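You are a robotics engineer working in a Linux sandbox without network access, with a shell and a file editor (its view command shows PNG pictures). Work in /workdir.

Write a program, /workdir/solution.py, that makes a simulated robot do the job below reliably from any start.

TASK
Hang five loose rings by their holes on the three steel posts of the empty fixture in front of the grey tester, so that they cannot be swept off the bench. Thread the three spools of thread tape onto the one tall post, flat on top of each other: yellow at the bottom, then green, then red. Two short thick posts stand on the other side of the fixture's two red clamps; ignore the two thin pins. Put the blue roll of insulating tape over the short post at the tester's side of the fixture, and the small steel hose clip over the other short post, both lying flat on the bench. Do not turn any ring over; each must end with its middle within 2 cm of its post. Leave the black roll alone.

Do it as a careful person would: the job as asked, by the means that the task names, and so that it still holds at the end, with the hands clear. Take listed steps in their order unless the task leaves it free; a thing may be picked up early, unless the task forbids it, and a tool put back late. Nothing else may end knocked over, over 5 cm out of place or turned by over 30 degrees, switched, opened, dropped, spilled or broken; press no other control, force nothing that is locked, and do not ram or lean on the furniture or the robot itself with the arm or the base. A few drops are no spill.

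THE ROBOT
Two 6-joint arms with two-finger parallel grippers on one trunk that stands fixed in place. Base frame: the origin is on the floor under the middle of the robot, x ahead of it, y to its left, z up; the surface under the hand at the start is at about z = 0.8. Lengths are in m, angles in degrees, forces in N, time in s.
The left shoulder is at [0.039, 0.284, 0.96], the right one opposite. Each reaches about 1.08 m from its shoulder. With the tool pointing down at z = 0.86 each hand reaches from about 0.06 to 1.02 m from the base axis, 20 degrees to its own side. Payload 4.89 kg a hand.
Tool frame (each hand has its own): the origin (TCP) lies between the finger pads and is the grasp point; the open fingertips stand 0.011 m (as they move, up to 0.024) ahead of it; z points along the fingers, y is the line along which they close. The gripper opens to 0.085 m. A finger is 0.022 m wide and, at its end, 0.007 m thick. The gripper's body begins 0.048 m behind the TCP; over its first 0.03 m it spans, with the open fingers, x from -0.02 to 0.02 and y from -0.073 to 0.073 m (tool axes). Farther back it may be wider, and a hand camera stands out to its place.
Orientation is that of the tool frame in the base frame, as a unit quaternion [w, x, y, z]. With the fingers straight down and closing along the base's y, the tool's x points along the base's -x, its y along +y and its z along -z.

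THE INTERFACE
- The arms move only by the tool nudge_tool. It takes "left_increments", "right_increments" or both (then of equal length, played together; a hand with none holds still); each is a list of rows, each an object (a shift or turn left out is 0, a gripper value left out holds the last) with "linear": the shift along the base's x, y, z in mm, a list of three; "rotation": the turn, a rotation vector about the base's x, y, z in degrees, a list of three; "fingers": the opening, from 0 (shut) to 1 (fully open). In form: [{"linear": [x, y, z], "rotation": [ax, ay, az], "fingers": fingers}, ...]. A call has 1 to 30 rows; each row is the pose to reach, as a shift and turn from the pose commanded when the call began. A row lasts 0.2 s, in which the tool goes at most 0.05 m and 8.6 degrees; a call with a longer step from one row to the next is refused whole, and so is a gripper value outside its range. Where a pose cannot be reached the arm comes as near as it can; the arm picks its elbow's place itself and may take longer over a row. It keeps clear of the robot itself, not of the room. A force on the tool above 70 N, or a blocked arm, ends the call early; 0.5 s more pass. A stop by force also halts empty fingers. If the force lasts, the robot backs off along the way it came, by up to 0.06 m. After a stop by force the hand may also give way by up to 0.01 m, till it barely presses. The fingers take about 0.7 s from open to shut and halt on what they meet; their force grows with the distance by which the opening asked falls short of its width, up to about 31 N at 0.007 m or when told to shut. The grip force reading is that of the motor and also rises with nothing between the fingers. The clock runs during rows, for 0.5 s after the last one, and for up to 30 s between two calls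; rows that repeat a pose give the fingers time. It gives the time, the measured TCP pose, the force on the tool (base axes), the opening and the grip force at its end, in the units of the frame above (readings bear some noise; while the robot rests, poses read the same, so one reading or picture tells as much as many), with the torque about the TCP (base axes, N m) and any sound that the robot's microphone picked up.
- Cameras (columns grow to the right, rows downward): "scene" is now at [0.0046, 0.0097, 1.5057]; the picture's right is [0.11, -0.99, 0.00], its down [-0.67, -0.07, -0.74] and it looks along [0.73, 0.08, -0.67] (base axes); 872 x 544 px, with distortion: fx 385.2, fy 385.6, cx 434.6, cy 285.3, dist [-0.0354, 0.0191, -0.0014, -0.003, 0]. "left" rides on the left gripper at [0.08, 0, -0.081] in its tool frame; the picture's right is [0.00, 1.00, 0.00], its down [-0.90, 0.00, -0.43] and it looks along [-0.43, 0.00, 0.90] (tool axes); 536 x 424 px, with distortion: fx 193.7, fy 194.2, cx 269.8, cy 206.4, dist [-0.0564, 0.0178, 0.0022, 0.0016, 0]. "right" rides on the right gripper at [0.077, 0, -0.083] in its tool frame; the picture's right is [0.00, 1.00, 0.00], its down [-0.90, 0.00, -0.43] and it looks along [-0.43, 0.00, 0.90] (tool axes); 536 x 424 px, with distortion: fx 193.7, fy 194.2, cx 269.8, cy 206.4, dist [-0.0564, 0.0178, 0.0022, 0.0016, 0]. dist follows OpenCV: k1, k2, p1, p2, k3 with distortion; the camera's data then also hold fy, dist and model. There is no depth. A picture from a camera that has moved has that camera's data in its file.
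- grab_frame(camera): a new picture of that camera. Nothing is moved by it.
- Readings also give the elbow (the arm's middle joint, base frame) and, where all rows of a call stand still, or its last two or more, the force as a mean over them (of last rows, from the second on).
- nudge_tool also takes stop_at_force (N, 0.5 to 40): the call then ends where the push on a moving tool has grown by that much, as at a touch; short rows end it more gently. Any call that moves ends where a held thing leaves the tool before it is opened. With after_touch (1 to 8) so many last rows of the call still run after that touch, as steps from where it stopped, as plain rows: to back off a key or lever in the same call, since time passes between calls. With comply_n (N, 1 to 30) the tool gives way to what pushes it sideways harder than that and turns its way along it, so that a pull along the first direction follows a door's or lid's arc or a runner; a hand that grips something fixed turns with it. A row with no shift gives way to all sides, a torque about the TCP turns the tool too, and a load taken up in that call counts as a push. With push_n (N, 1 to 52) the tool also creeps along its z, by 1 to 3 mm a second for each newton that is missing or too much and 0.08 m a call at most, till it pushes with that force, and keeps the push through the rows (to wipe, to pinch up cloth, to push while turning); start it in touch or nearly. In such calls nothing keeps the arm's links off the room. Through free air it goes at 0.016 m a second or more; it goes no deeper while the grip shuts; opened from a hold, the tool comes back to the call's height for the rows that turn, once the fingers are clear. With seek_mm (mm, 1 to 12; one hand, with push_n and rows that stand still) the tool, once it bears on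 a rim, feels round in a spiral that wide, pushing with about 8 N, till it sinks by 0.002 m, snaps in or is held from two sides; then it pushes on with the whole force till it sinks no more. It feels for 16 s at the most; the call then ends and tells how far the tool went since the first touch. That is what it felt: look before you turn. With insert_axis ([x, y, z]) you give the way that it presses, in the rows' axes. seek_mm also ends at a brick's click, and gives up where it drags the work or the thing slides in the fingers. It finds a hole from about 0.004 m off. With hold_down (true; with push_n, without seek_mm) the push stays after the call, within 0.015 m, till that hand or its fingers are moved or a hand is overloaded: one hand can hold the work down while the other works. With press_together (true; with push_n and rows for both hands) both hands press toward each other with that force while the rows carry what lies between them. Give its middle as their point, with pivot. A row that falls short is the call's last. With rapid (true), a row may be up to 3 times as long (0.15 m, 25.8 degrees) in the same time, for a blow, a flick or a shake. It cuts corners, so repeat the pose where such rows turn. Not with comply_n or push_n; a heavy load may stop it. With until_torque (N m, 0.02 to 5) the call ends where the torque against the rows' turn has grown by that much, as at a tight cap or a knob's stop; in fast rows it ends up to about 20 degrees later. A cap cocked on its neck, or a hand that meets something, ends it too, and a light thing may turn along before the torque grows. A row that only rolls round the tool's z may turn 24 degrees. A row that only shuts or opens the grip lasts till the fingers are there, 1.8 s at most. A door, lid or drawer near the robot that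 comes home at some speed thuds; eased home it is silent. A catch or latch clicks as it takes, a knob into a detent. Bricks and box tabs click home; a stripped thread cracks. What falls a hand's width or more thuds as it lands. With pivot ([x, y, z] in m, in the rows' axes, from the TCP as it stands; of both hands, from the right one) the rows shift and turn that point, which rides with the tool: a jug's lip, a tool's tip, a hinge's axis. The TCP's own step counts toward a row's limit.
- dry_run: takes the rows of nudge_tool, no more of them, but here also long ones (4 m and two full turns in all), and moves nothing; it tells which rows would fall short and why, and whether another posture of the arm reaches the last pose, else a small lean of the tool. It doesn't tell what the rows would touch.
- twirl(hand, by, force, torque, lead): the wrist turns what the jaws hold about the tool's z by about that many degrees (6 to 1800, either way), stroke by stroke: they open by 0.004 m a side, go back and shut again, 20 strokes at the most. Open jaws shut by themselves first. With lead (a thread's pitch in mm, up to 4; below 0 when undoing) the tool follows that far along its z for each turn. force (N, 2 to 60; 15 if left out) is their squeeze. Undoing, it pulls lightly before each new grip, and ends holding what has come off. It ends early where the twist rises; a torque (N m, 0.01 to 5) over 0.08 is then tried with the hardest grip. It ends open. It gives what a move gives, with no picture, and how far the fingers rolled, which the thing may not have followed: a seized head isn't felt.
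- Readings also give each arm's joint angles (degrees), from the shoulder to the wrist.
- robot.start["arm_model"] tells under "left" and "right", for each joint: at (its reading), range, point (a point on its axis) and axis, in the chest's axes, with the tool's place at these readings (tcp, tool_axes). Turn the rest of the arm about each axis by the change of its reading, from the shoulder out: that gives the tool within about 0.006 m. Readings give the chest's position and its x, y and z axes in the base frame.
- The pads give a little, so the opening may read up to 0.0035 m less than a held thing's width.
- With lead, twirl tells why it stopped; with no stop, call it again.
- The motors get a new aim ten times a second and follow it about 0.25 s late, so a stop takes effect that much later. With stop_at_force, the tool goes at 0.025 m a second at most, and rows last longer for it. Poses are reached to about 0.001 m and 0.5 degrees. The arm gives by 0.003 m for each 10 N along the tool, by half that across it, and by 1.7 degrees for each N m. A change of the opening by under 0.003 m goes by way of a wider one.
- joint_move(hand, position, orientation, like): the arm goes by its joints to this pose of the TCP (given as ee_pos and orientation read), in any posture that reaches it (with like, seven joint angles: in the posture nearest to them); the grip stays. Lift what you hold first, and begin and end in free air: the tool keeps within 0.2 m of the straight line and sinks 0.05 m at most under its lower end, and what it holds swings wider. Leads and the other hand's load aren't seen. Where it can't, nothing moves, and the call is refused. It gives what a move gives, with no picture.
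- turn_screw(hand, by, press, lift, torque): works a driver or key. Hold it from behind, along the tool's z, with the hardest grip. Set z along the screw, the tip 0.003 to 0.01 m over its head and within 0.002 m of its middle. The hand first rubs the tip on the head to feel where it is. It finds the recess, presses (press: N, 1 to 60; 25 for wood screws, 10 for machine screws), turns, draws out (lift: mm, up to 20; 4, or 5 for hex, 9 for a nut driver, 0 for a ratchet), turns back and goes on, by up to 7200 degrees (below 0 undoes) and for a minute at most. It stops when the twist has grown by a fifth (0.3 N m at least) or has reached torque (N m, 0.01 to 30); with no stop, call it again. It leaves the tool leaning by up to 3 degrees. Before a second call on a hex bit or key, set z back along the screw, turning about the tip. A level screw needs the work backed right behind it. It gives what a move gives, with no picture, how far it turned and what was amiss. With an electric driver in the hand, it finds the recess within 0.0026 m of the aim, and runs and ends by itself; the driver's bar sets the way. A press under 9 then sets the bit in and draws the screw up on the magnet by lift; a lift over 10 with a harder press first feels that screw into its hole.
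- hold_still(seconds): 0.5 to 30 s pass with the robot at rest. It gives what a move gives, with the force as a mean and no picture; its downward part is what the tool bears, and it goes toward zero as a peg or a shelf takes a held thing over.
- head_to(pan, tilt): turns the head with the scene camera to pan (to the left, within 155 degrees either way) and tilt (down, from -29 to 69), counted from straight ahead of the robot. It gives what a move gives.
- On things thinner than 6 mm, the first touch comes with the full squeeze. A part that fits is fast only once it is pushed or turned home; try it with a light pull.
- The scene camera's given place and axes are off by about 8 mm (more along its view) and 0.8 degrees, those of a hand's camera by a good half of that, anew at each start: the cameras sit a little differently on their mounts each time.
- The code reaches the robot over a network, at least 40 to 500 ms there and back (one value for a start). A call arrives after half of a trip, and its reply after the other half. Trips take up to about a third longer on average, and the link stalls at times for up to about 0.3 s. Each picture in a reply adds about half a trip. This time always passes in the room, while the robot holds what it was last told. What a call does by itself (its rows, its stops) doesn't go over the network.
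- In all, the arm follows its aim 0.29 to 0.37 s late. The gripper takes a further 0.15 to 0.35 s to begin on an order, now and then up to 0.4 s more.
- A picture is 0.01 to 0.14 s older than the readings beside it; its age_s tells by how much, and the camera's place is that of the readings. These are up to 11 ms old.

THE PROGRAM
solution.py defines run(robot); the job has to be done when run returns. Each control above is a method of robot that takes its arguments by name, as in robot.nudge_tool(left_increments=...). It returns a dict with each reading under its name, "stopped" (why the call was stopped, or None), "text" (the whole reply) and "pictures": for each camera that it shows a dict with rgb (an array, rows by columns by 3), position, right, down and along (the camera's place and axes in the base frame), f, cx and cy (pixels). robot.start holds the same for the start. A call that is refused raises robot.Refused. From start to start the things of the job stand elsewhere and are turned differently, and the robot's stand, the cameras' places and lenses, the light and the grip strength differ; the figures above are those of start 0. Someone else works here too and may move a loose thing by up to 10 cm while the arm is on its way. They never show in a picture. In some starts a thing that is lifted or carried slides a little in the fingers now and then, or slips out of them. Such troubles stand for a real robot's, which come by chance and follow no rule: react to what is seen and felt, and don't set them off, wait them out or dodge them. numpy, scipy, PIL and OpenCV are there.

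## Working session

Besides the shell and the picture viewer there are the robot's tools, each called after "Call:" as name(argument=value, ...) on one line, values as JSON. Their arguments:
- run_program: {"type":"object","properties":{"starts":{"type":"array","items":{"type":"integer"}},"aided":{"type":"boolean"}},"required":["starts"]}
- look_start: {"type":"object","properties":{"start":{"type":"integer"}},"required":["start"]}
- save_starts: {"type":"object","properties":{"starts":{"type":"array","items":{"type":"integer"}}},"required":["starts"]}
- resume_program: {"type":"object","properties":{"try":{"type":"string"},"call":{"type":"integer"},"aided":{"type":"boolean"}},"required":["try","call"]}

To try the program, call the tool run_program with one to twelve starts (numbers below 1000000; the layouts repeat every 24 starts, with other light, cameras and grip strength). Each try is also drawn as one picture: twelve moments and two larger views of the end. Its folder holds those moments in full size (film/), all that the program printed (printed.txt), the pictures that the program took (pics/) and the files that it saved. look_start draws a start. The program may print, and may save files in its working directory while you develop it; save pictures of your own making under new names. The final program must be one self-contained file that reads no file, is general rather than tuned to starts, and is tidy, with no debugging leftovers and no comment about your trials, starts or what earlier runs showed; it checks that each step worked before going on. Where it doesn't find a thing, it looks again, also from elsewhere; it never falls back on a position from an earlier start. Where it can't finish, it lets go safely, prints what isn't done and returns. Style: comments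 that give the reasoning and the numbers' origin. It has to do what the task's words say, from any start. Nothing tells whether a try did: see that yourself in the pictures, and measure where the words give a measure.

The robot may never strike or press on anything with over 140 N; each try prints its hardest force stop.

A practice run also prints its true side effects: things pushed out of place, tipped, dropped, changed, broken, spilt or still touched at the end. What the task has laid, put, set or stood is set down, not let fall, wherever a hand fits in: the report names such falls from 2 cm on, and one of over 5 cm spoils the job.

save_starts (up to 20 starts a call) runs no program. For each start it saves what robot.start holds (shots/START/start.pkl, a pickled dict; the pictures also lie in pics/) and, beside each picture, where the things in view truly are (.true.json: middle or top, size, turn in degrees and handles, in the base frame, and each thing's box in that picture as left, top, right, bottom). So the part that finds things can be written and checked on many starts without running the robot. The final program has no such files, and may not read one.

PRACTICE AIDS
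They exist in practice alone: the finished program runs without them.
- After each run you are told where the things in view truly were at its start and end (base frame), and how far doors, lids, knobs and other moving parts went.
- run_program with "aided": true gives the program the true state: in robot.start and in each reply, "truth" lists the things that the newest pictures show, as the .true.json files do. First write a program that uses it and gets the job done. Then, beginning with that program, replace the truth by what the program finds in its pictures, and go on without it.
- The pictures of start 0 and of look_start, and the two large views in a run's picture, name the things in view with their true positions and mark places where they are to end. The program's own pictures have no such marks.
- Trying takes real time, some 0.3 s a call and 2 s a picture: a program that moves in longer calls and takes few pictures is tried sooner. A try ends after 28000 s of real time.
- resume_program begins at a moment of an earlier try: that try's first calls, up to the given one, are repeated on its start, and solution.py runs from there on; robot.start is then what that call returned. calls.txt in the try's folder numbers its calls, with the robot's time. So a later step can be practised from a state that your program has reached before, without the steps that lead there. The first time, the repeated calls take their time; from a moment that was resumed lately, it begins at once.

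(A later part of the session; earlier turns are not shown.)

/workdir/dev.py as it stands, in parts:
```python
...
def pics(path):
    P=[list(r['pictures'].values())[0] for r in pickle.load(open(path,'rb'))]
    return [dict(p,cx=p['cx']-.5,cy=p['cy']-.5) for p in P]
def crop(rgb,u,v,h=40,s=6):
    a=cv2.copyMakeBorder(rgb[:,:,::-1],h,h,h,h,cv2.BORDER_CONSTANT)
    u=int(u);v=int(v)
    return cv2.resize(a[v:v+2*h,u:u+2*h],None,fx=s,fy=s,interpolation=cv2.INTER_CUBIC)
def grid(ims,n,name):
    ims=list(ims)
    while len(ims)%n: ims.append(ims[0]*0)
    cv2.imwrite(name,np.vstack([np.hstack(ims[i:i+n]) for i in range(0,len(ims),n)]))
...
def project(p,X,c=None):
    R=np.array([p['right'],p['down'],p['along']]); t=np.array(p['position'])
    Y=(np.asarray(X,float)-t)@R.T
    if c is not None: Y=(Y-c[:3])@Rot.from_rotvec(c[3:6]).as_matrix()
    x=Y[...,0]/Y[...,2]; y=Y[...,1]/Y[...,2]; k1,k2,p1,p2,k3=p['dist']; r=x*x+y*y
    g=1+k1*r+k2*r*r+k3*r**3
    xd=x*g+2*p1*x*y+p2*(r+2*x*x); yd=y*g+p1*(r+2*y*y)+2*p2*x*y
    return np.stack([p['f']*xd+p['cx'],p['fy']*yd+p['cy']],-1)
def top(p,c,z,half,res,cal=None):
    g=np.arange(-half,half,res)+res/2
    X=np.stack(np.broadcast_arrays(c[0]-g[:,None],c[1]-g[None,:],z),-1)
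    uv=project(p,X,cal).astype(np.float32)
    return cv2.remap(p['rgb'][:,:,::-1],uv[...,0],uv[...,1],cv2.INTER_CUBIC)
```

```bash
cd /workdir; grep -v '^left_\|^right_' runs/006_start0/printed.txt | head -50 | cut -c1-220; python -c "
from dev import *
P=pics('runs/006_start0/log.pkl')
ims=[p['rgb'][:,:,::-1].copy() for p in P]
for i,a in enumerate(ims): cv2.putText(a,str(i),(5,20),0,0.7,(0,255,255),2)
grid([cv2.resize(a[100:350,130:410],None,fx=1.15,fy=1.15) for a in ims[5:]],5,'v/m0.png')
grid(ims[:5],2,'v/m1.png')
"
```

```text
right [ 0.5  -0.35  1.08] 2.1 [-0.1 -1.2 -1. ] [-0.1, 0.6, 0.3] 0.085 0.1 None
left [0.42 0.02 1.35] 7.2 [ 1.8 -0.7  0.5] [0.2, -0.9, 0.9] 0.0853 0.0 None
grip 0.7 8.7 [0.4218, 0.0192, 1.3504] [0.5, 0.6, 0.1] 0.0593 0.1 None
grip 0.25 10.3 [0.4218, 0.0192, 1.3504] [0.0, 0.6, 0.1] 0.0214 0.0 None
left [0.42 0.02 1.35] 13.9 [-1.2  0.8 -0.7] [0.4, -0.3, -0.5] 0.0214 0.0 None
left [0.42 0.02 1.35] 17.4 [-0.4 -0.1  0.3] [0.3, 0.0, -0.6] 0.0214 0.0 None
left [0.42 0.02 1.35] 21.0 [-0.5  0.2  0.2] [-0.1, -0.7, 0.1] 0.0214 0.0 None
left [0.5  0.35 1.08] 24.9 [ 1.2  0.8 -1. ] [-0.9, 0.6, 0.1] 0.0214 0.1 None
grip 0 26.3 [0.5012, 0.3507, 1.079] [0.0, -0.5, 0.1] 0.0001 22.1 None
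left [0.55 0.03 0.84] 30.1 [-1.9 -1.1 -0.7] [-0.6, 0.1, -0.7] 0.0001 22.3 None
left [0.55 0.03 0.83] 31.1 [0.4 0.1 0.5] [0.5, 0.0, 0.1] 0.0001 22.8 None
left [0.55  0.03  0.815] 35.0 [0.9 0.1 8.9] [-1.0, 0.7, 0.4] 0.0001 22.7 stopped in row 17 (left hand): the force on the tool changed by as much as was asked; the commanded pose now lies on the row's line, as far along a
[0.5509, 0.0301, 0.8239] t: 35.0
[0.5511, 0.0301, 0.8239] [-0.26, -0.1, 0.13]
left [0.55 0.03 0.88] 37.8 [-1.2 -0.3  0.4] [0.5, -0.4, -0.3] 0.0001 22.1 None
left [0.48 0.2  0.84] 40.1 [ 0.9 -1.  -1.3] [0.5, 0.1, 0.8] 0.0001 22.2 None
left [0.48 0.2  0.83] 41.1 [-0.2  0.9  0. ] [0.5, -0.3, -0.1] 0.0001 22.6 None
left [0.48  0.2   0.815] 44.7 [0.7 1.  9.1] [-0.5, -0.7, 1.0] 0.0001 22.4 stopped in row 15 (left hand): the force on the tool changed by as much as was asked; the commanded pose now lies on the row's line, as far along 
[0.4807, 0.201, 0.8241] t: 44.7
[0.4807, 0.201, 0.8241] [0.0, -0.11, 0.06]
left [0.48 0.2  0.88] 47.5 [-2.1 -0.9 -1.3] [0.5, 0.0, 0.5] 0.0001 22.5 None
grip 0.85 49.2 [0.4778, 0.1991, 0.8789] [0.3, -0.3, -0.9] 0.0721 0.1 None
left [0.634 0.164 0.88 ] 52.5 [1.  1.8 0.3] [-0.9, -1.0, -0.1] 0.0721 0.0 None
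left [0.634 0.164 0.823] 53.8 [1.3 0.6 0. ] [0.1, -0.1, 0.1] 0.0721 0.1 None
grip 0 56.0 [0.6352, 0.1646, 0.8233] [-0.9, -0.5, 0.0] 0.052 30.7 None
left [0.634 0.164 0.89 ] 57.5 [-0.4 -1.5  1.3] [-0.5, 0.2, -0.3] 0.052 30.5 None
left [0.842 0.148 0.89 ] 60.2 [-0.7 -0.3 -2. ] [0.2, 0.4, 0.6] 0.052 30.2 None
left [0.842 0.148 0.85 ] 63.2 [0.6 0.3 0.2] [-0.5, 1.4, -0.1] 0.052 30.5 None
left [0.842 0.148 0.821] 68.2 [-0.5 -0.9  2.1] [-0.2, -0.3, 1.0] 0.052 30.1 stopped in row 21 (left hand): the force on the tool changed by as much as was asked; the commanded pose now lies on the row's line, as far alon
grip 0.8 69.5 [0.8415, 0.147, 0.8232] [0.3, -0.1, 0.0] 0.0679 0.1 None
left [0.842 0.148 0.9  ] 71.1 [ 0.8 -0.1 -1.3] [0.3, 0.6, 0.9] 0.0679 0.0 None
left [0.8428 0.1479 0.96  ] 72.6 [ 0.1  0.8 -0.4] [-0.4, 0.0, -0.1] 0.0679 0.1 None
left [0.5  0.35 1.08] 76.3 [-1.1 -0.5  0.5] [-0.6, -0.4, 0.7] 0.0679 0.1 None
grip 0 78.3 [0.5, -0.351, 1.079] [0.7, 0.7, -1.1] 0.0 25.0 None
right [0.55 0.03 0.84] 82.4 [0.5 0.4 0.3] [-0.2, -0.9, -0.5] 0.0 24.9 None
right [0.55 0.03 0.83] 83.4 [-0.4  0.  -0.2] [-0.5, -0.3, 0.8] 0.0 25.1 None
right [0.55  0.03  0.815] 86.5 [-0.4 -0.5  8.9] [0.1, 0.3, 1.1] 0.0 24.7 stopped in row 13 (right hand): the force on the tool changed by as much as was asked; the commanded pose now lies on the row's line, as far along 
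[0.5496, 0.0295, 0.8239] t: 86.5
[0.5496, 0.0296, 0.8239] [0.0, 0.1, 0.13]
right [0.55 0.03 0.88] 89.3 [-1.2  0.2  1.2] [0.7, 0.8, 0.4] 0.0 25.0 None
right [ 0.48 -0.2   0.84] 92.0 [-1.3 -1.   0.4] [-0.4, 0.5, 0.3] 0.0 24.7 None
right [ 0.48 -0.2   0.83] 93.0 [ 0.2  0.2 -0.4] [0.6, -0.3, -0.3] 0.0 24.9 None
right [ 0.48  -0.2    0.815] 95.6 [2.6 1.4 9. ] [-0.5, 0.2, 0.7] 0.0 24.9 stopped in row 10 (right hand): the force on the tool changed by as much as was asked; the commanded pose now lies on the row's line, as far along
[0.4826, -0.1986, 0.824] t: 95.6
[0.4826, -0.1987, 0.824] [-0.14, 0.18, -0.19]
right [ 0.48 -0.2   0.88] 98.4 [1.1 0.2 1.5] [-0.8, -0.1, 0.3] 0.0 24.7 None
grip 0.45 100.0 [0.4811, -0.1997, 0.8815] [-0.2, 0.4, 0.9] 0.0384 0.0 None
right [ 0.693 -0.128  0.88 ] 102.5 [-0.4 -1.5 -0.9] [1.0, 0.3, 0.4] 0.0384 0.0 None
right [ 0.691  -0.129   0.8265] 103.8 [-1.6  1.7 -1.8] [-0.7, 0.0, -0.1] 0.0384 0.1 None
grip 0 105.2 [0.6894, -0.1273, 0.8249] [0.1, -0.5, 0.2] 0.018 30.9 None
```

View /workdir/v/m0.png

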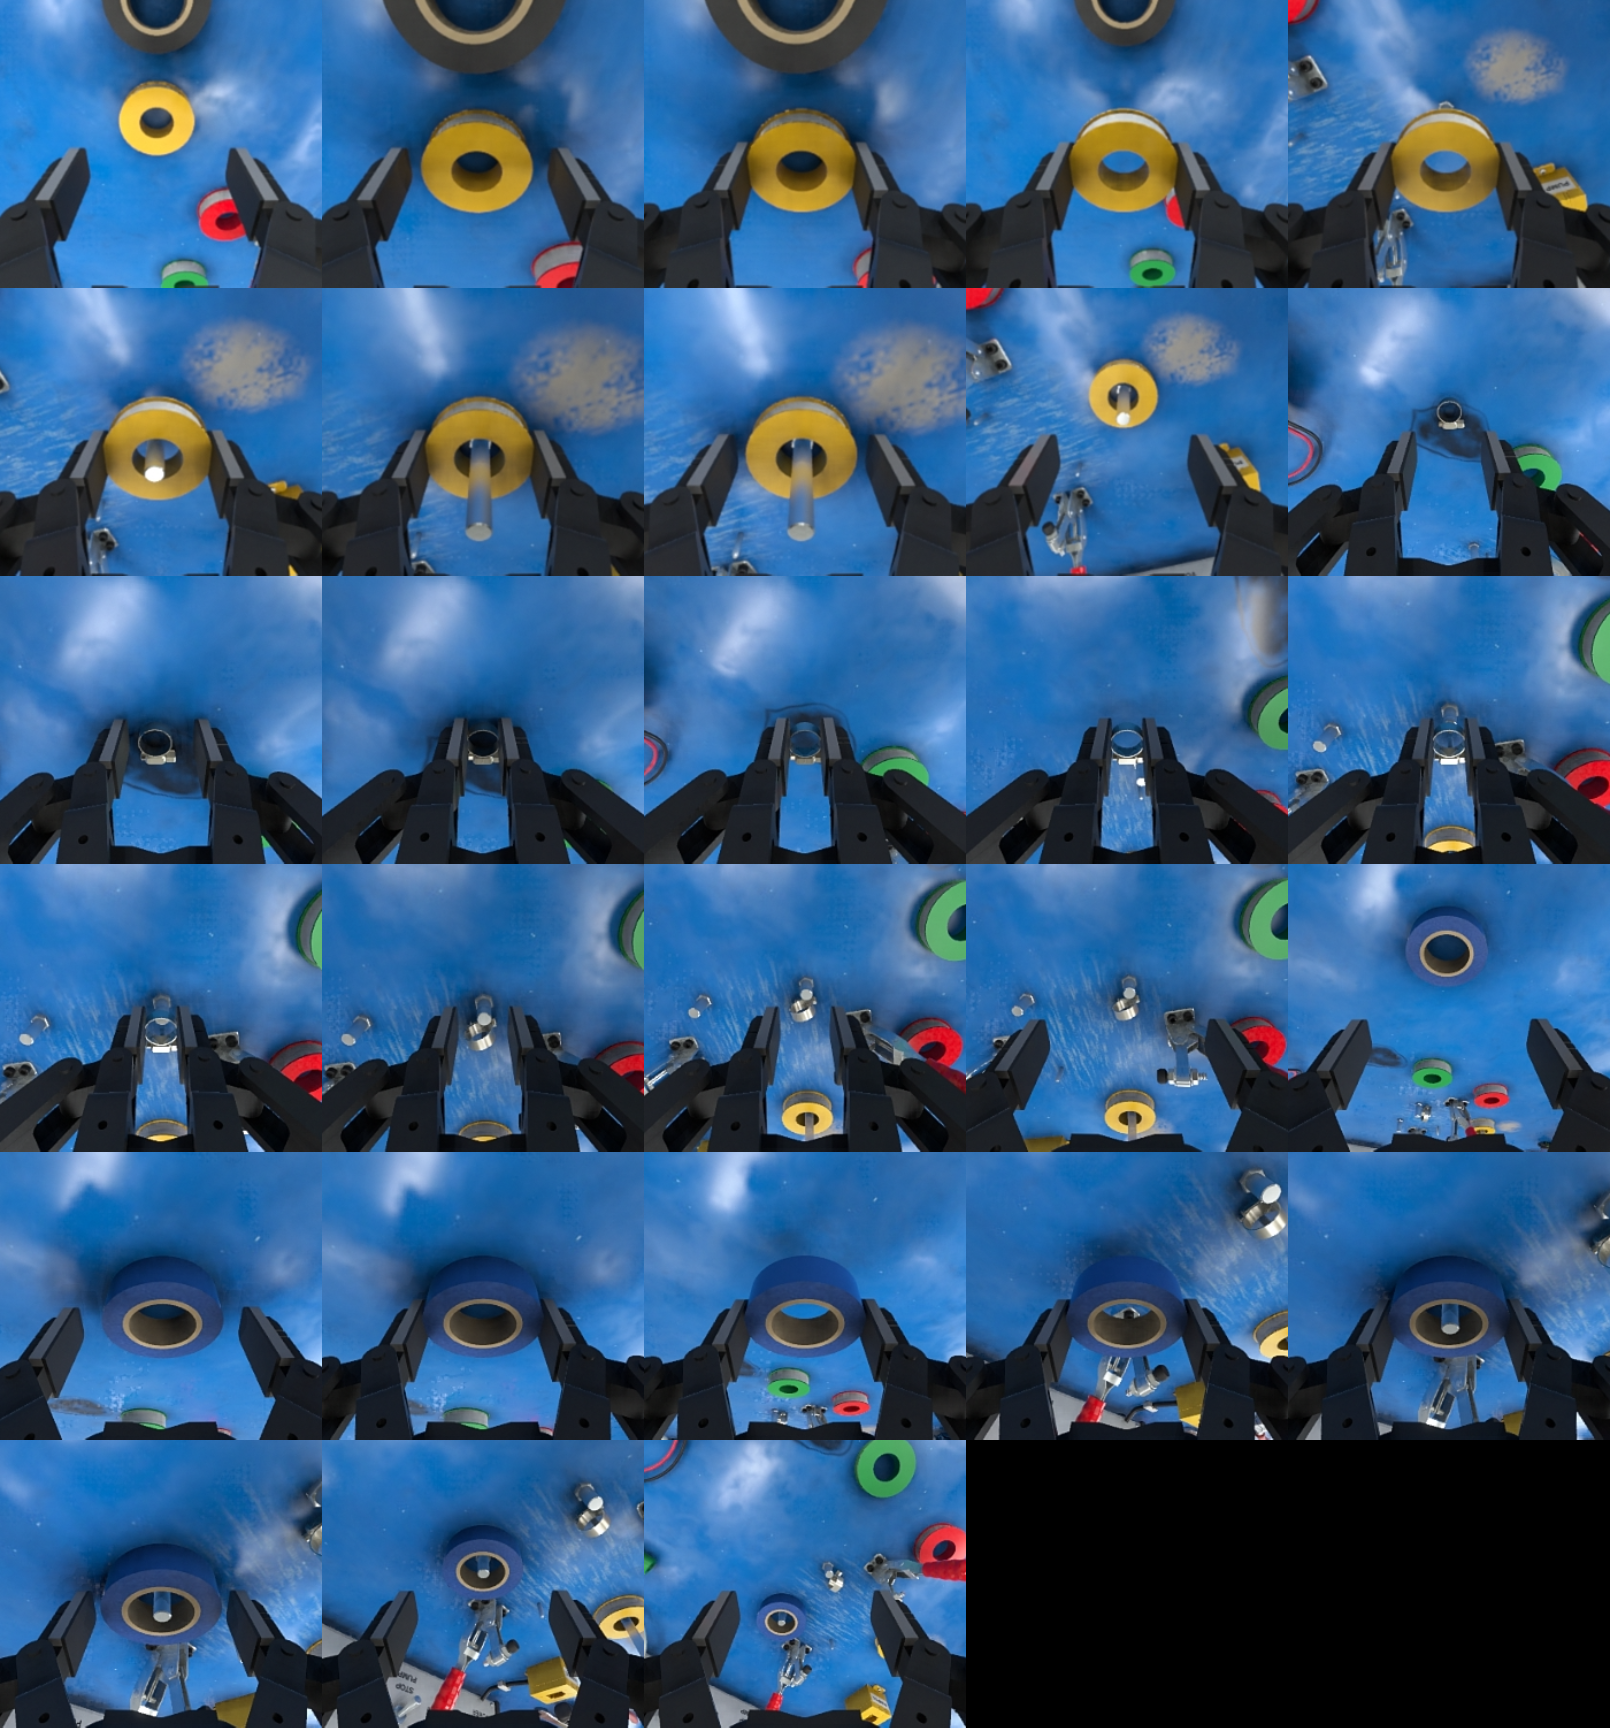

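View /workdir/v/m1.png

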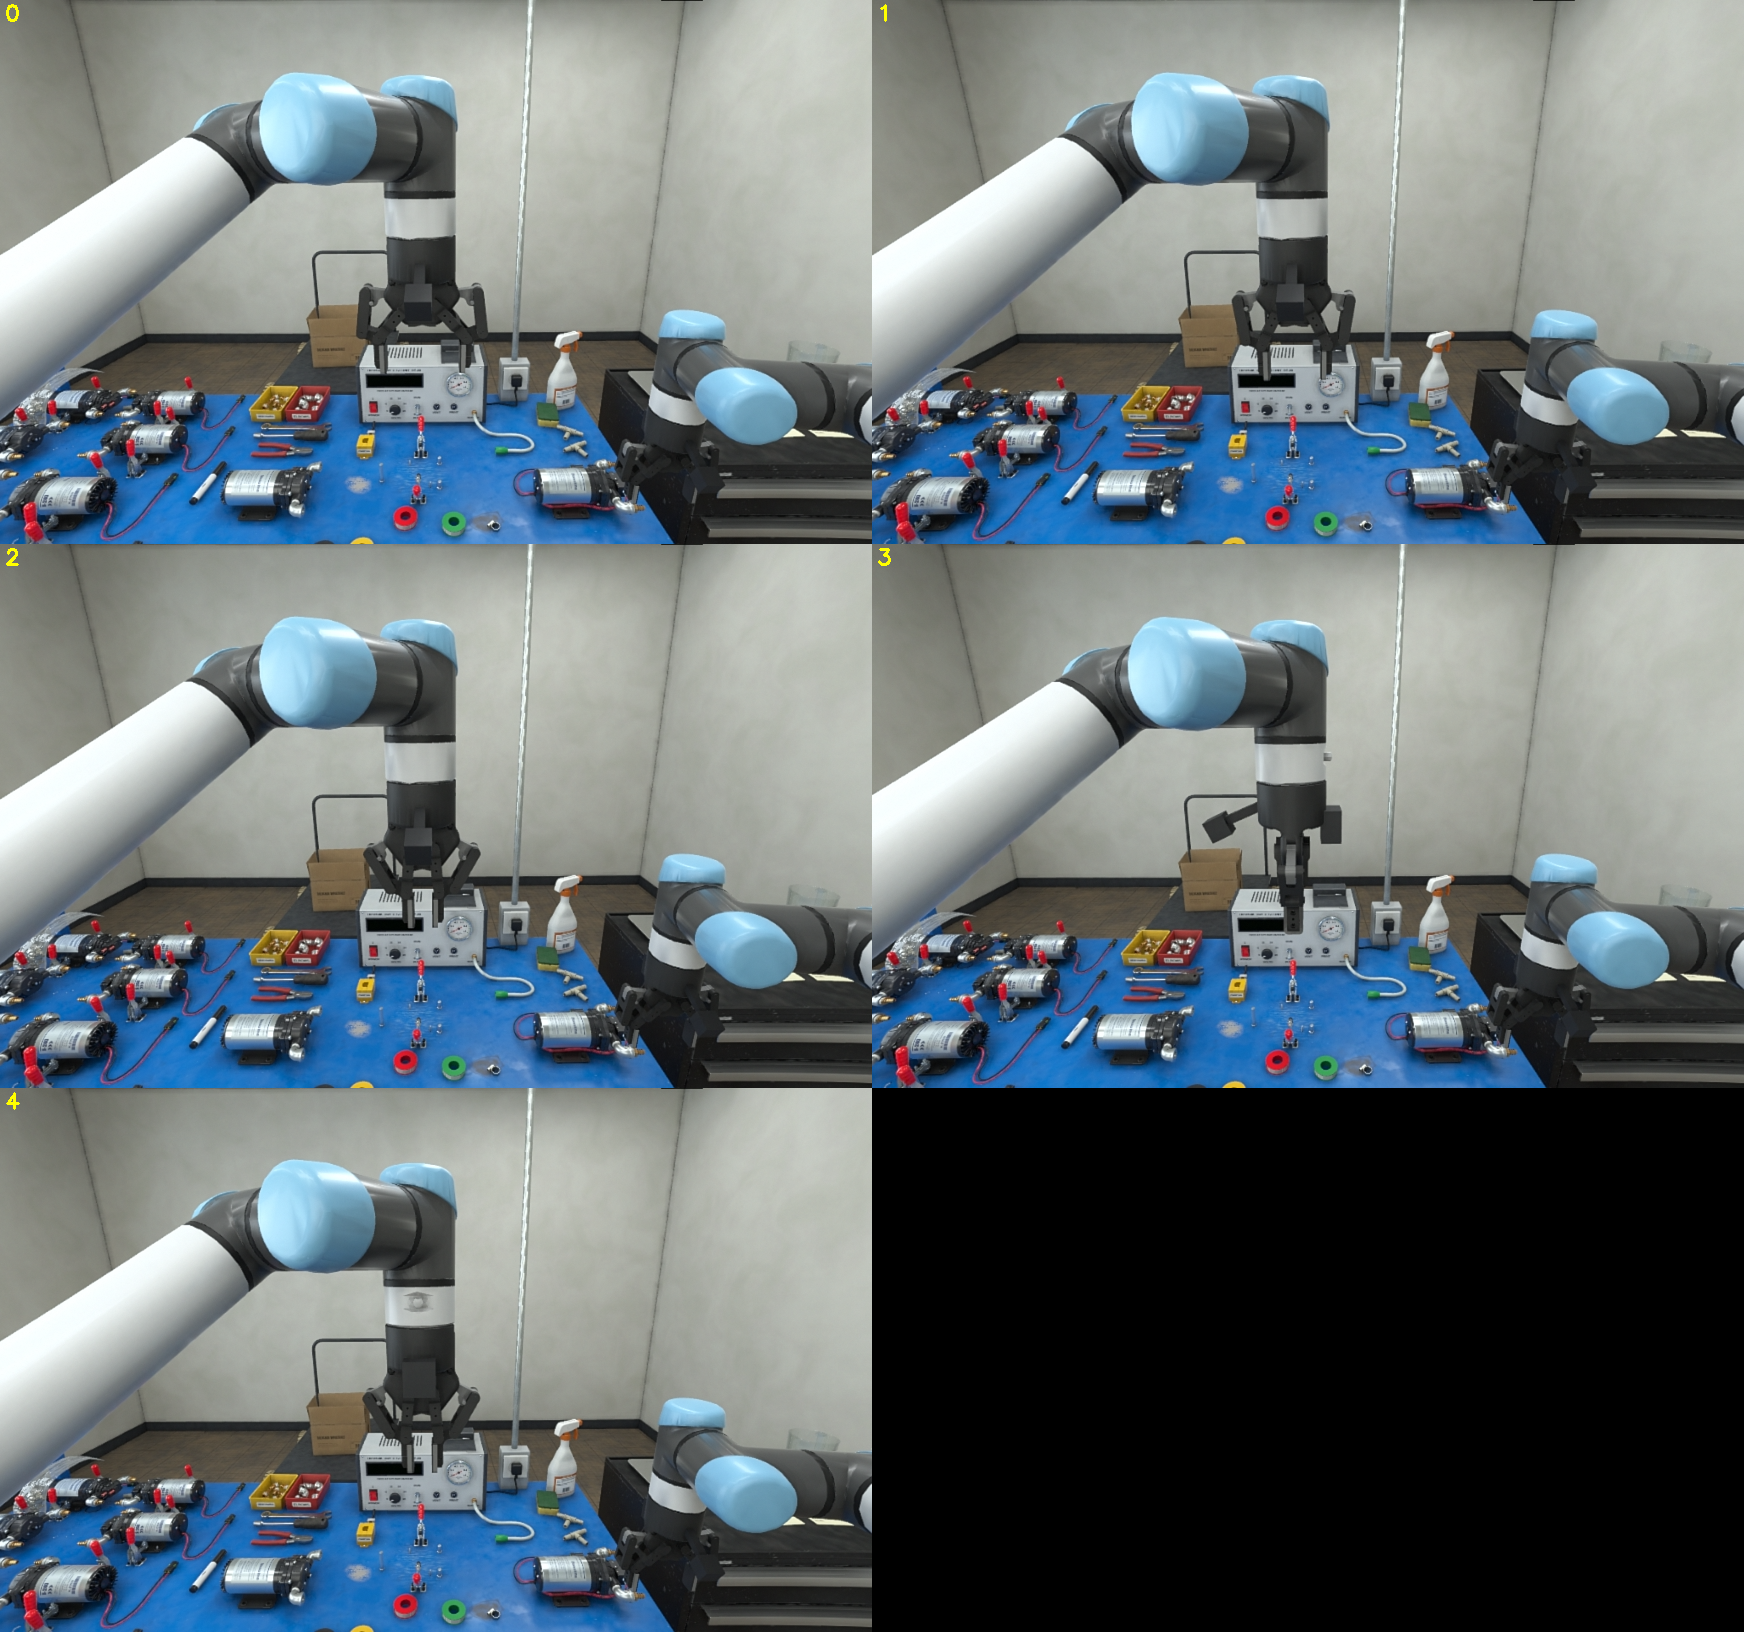

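```bash
cd /workdir; cat > grip_test.py <<'E'
from dev import *
L=pickle.load(open('runs/006_start0/log.pkl','rb')); P=pics('runs/006_start0/log.pkl')
res=0.0004; ims=[]
for i,ax in [(0,1),(1,1),(2,1),(3,0)]:
    r=L[i]; q=r['left_orientation']; R=Rot.from_quat(q[1:]+q[:1]).as_matrix(); p=np.array(r['left_ee_pos'])
    ga=np.arange(-0.12,0.12,res); gz=np.arange(-0.2,0.04,res)
    X=p+ga[None,:,None]*R[:,ax]+gz[:,None,None]*R[:,2]
    uv=project(P[i],X).astype(np.float32); im=cv2.remap(P[i]['rgb'][:,:,::-1],uv[...,0],uv[...,1],cv2.INTER_CUBIC)
    im=(255*(im/255.)**0.55).astype(np.uint8)
    for k in range(-20,21):
        u=int((k*0.01+0.12)/res); cv2.line(im,(u,0),(u,im.shape[0]),(0,255,255) if k%5==0 else (0,120,120),1)
        v=int((k*0.01+0.2)/res); cv2.line(im,(0,v),(im.shape[1],v),(0,255,255) if k%5==0 else (0,120,120),1)
        if k%5==0: cv2.putText(im,str(k*10),(u+2,12),0,0.5,(0,0,255),1); cv2.putText(im,str(k*10),(2,v-2),0,0.5,(0,0,255),1)
    ims.append(im)
grid(ims,2,'v/a.png')
grid([crop(P[i]['rgb'],270,250,40,5) for i in range(14,22)],4,'v/b.png')
E
python grip_test.py
```

```text
(no output)
```

View /workdir/v/a.png

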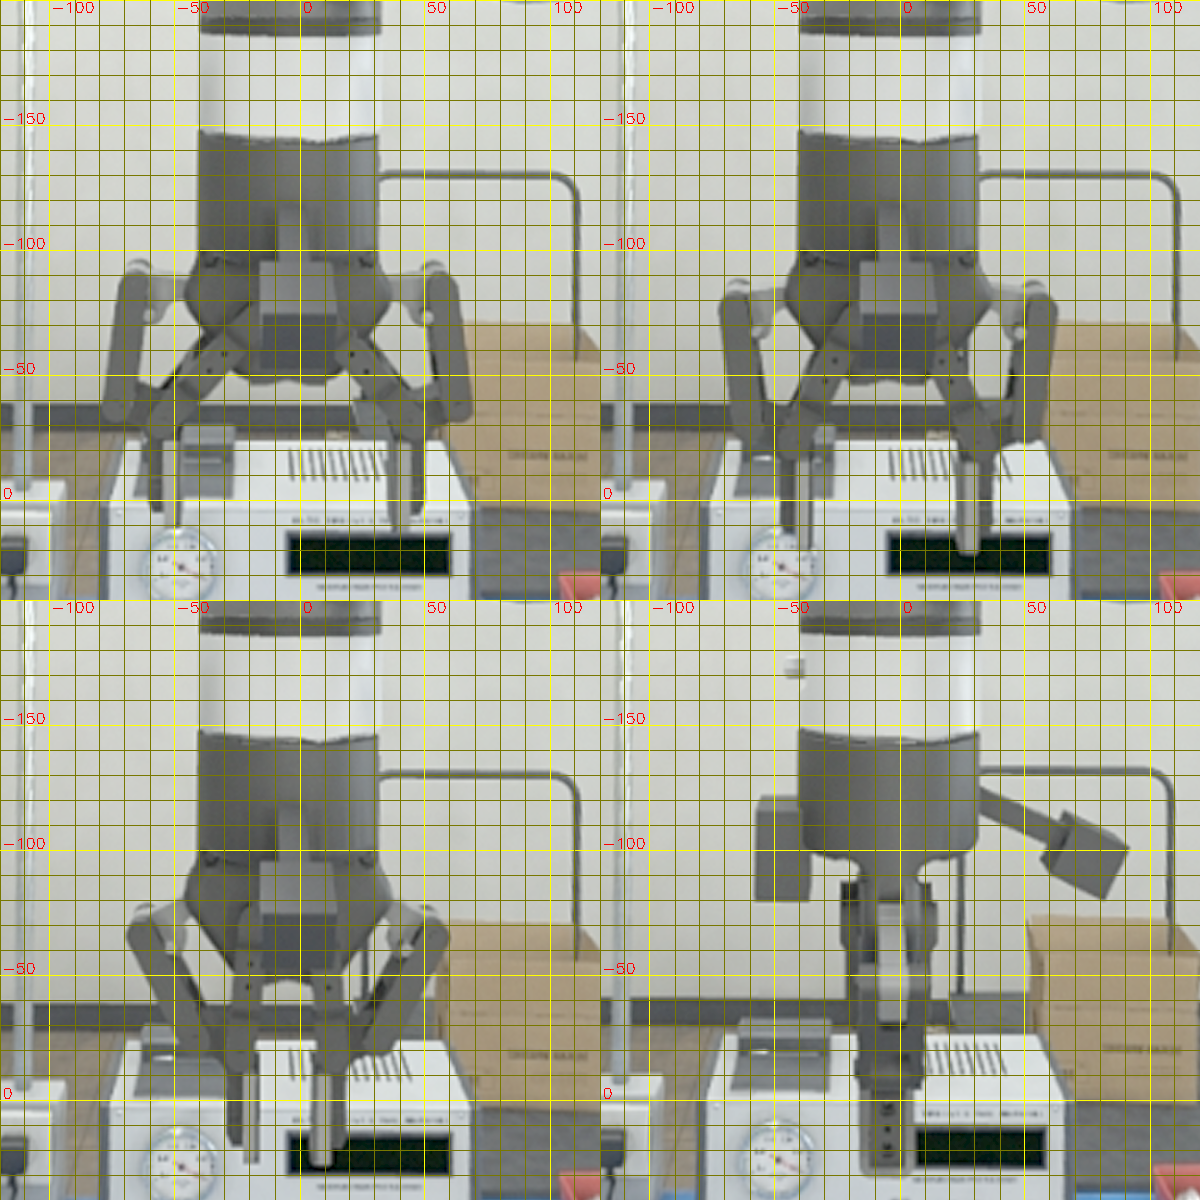

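View /workdir/v/b.png

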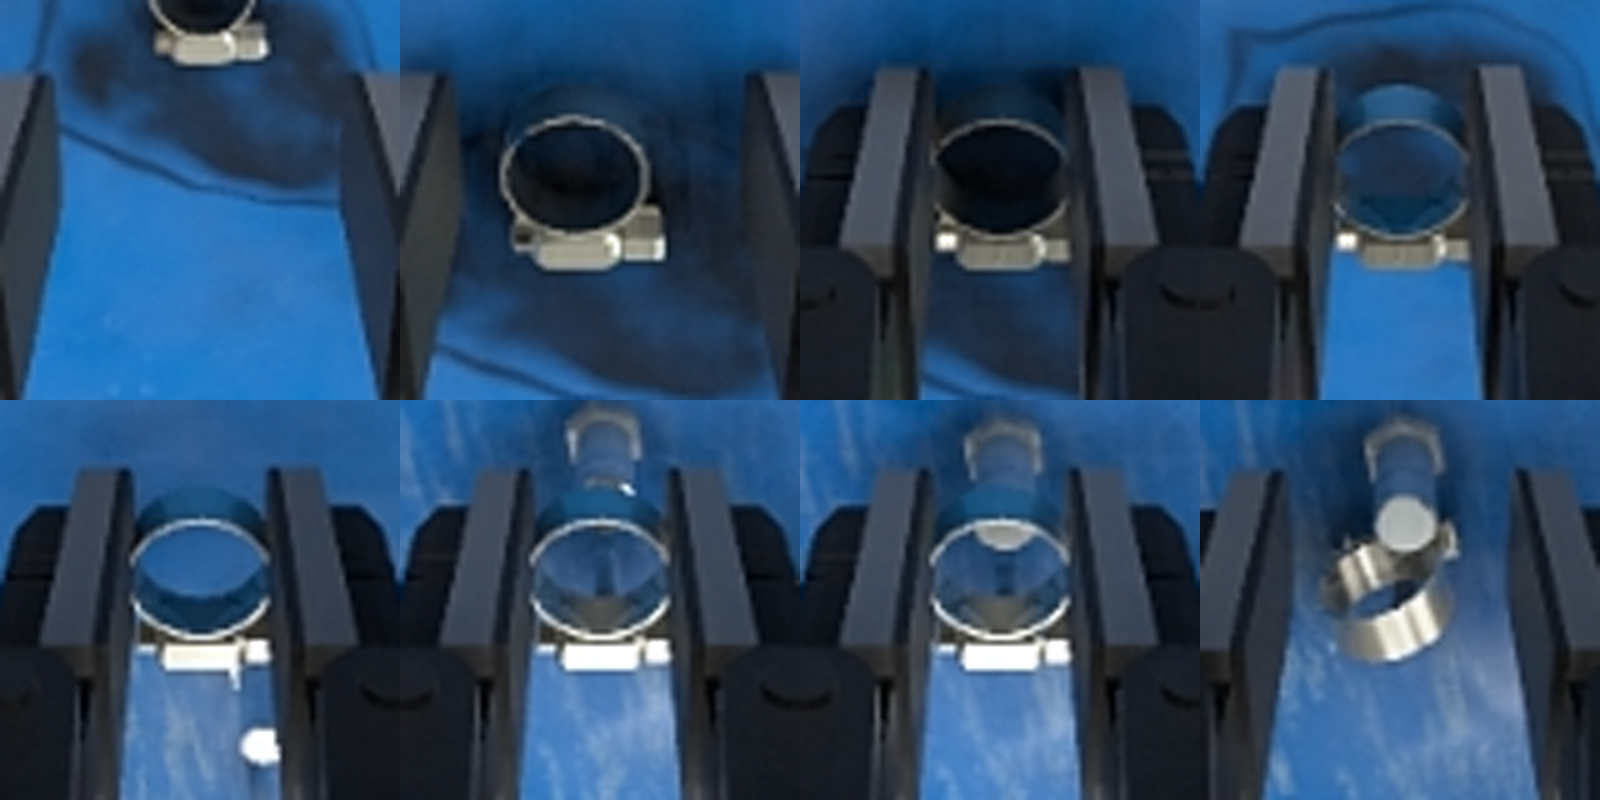

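```bash
cd /workdir; cat >> dev.py <<'E'
import json
def start(s):
    d=pickle.load(open(f'shots/{s}/start.pkl','rb')); th={}
    for c in ['scene','left','right']:
        for t in json.load(open(f'shots/{s}/pics/000_{c}.true.json'))['things']:
            th[(t['name'],tuple(t.get('centre',t.get('top'))))]=t
    return d,list(th.values())
E
python -c "
from dev import *
ims=[]
for s in range(24):
    d,th=start(s); c=[t for t in th if t['name']=='hose clip'][0]
    for k in ('right','left','scene'):
        a=top(d['pictures'][k],c['centre'],0.809,0.04,0.0005); cv2.putText(a,f'{s}{k[0]} {c[\"yaw\"]:.0f}',(2,12),0,0.45,(0,255,255),1); ims.append(a)
grid(ims,9,'v/a.png')
"
```

```text
(no output)
```

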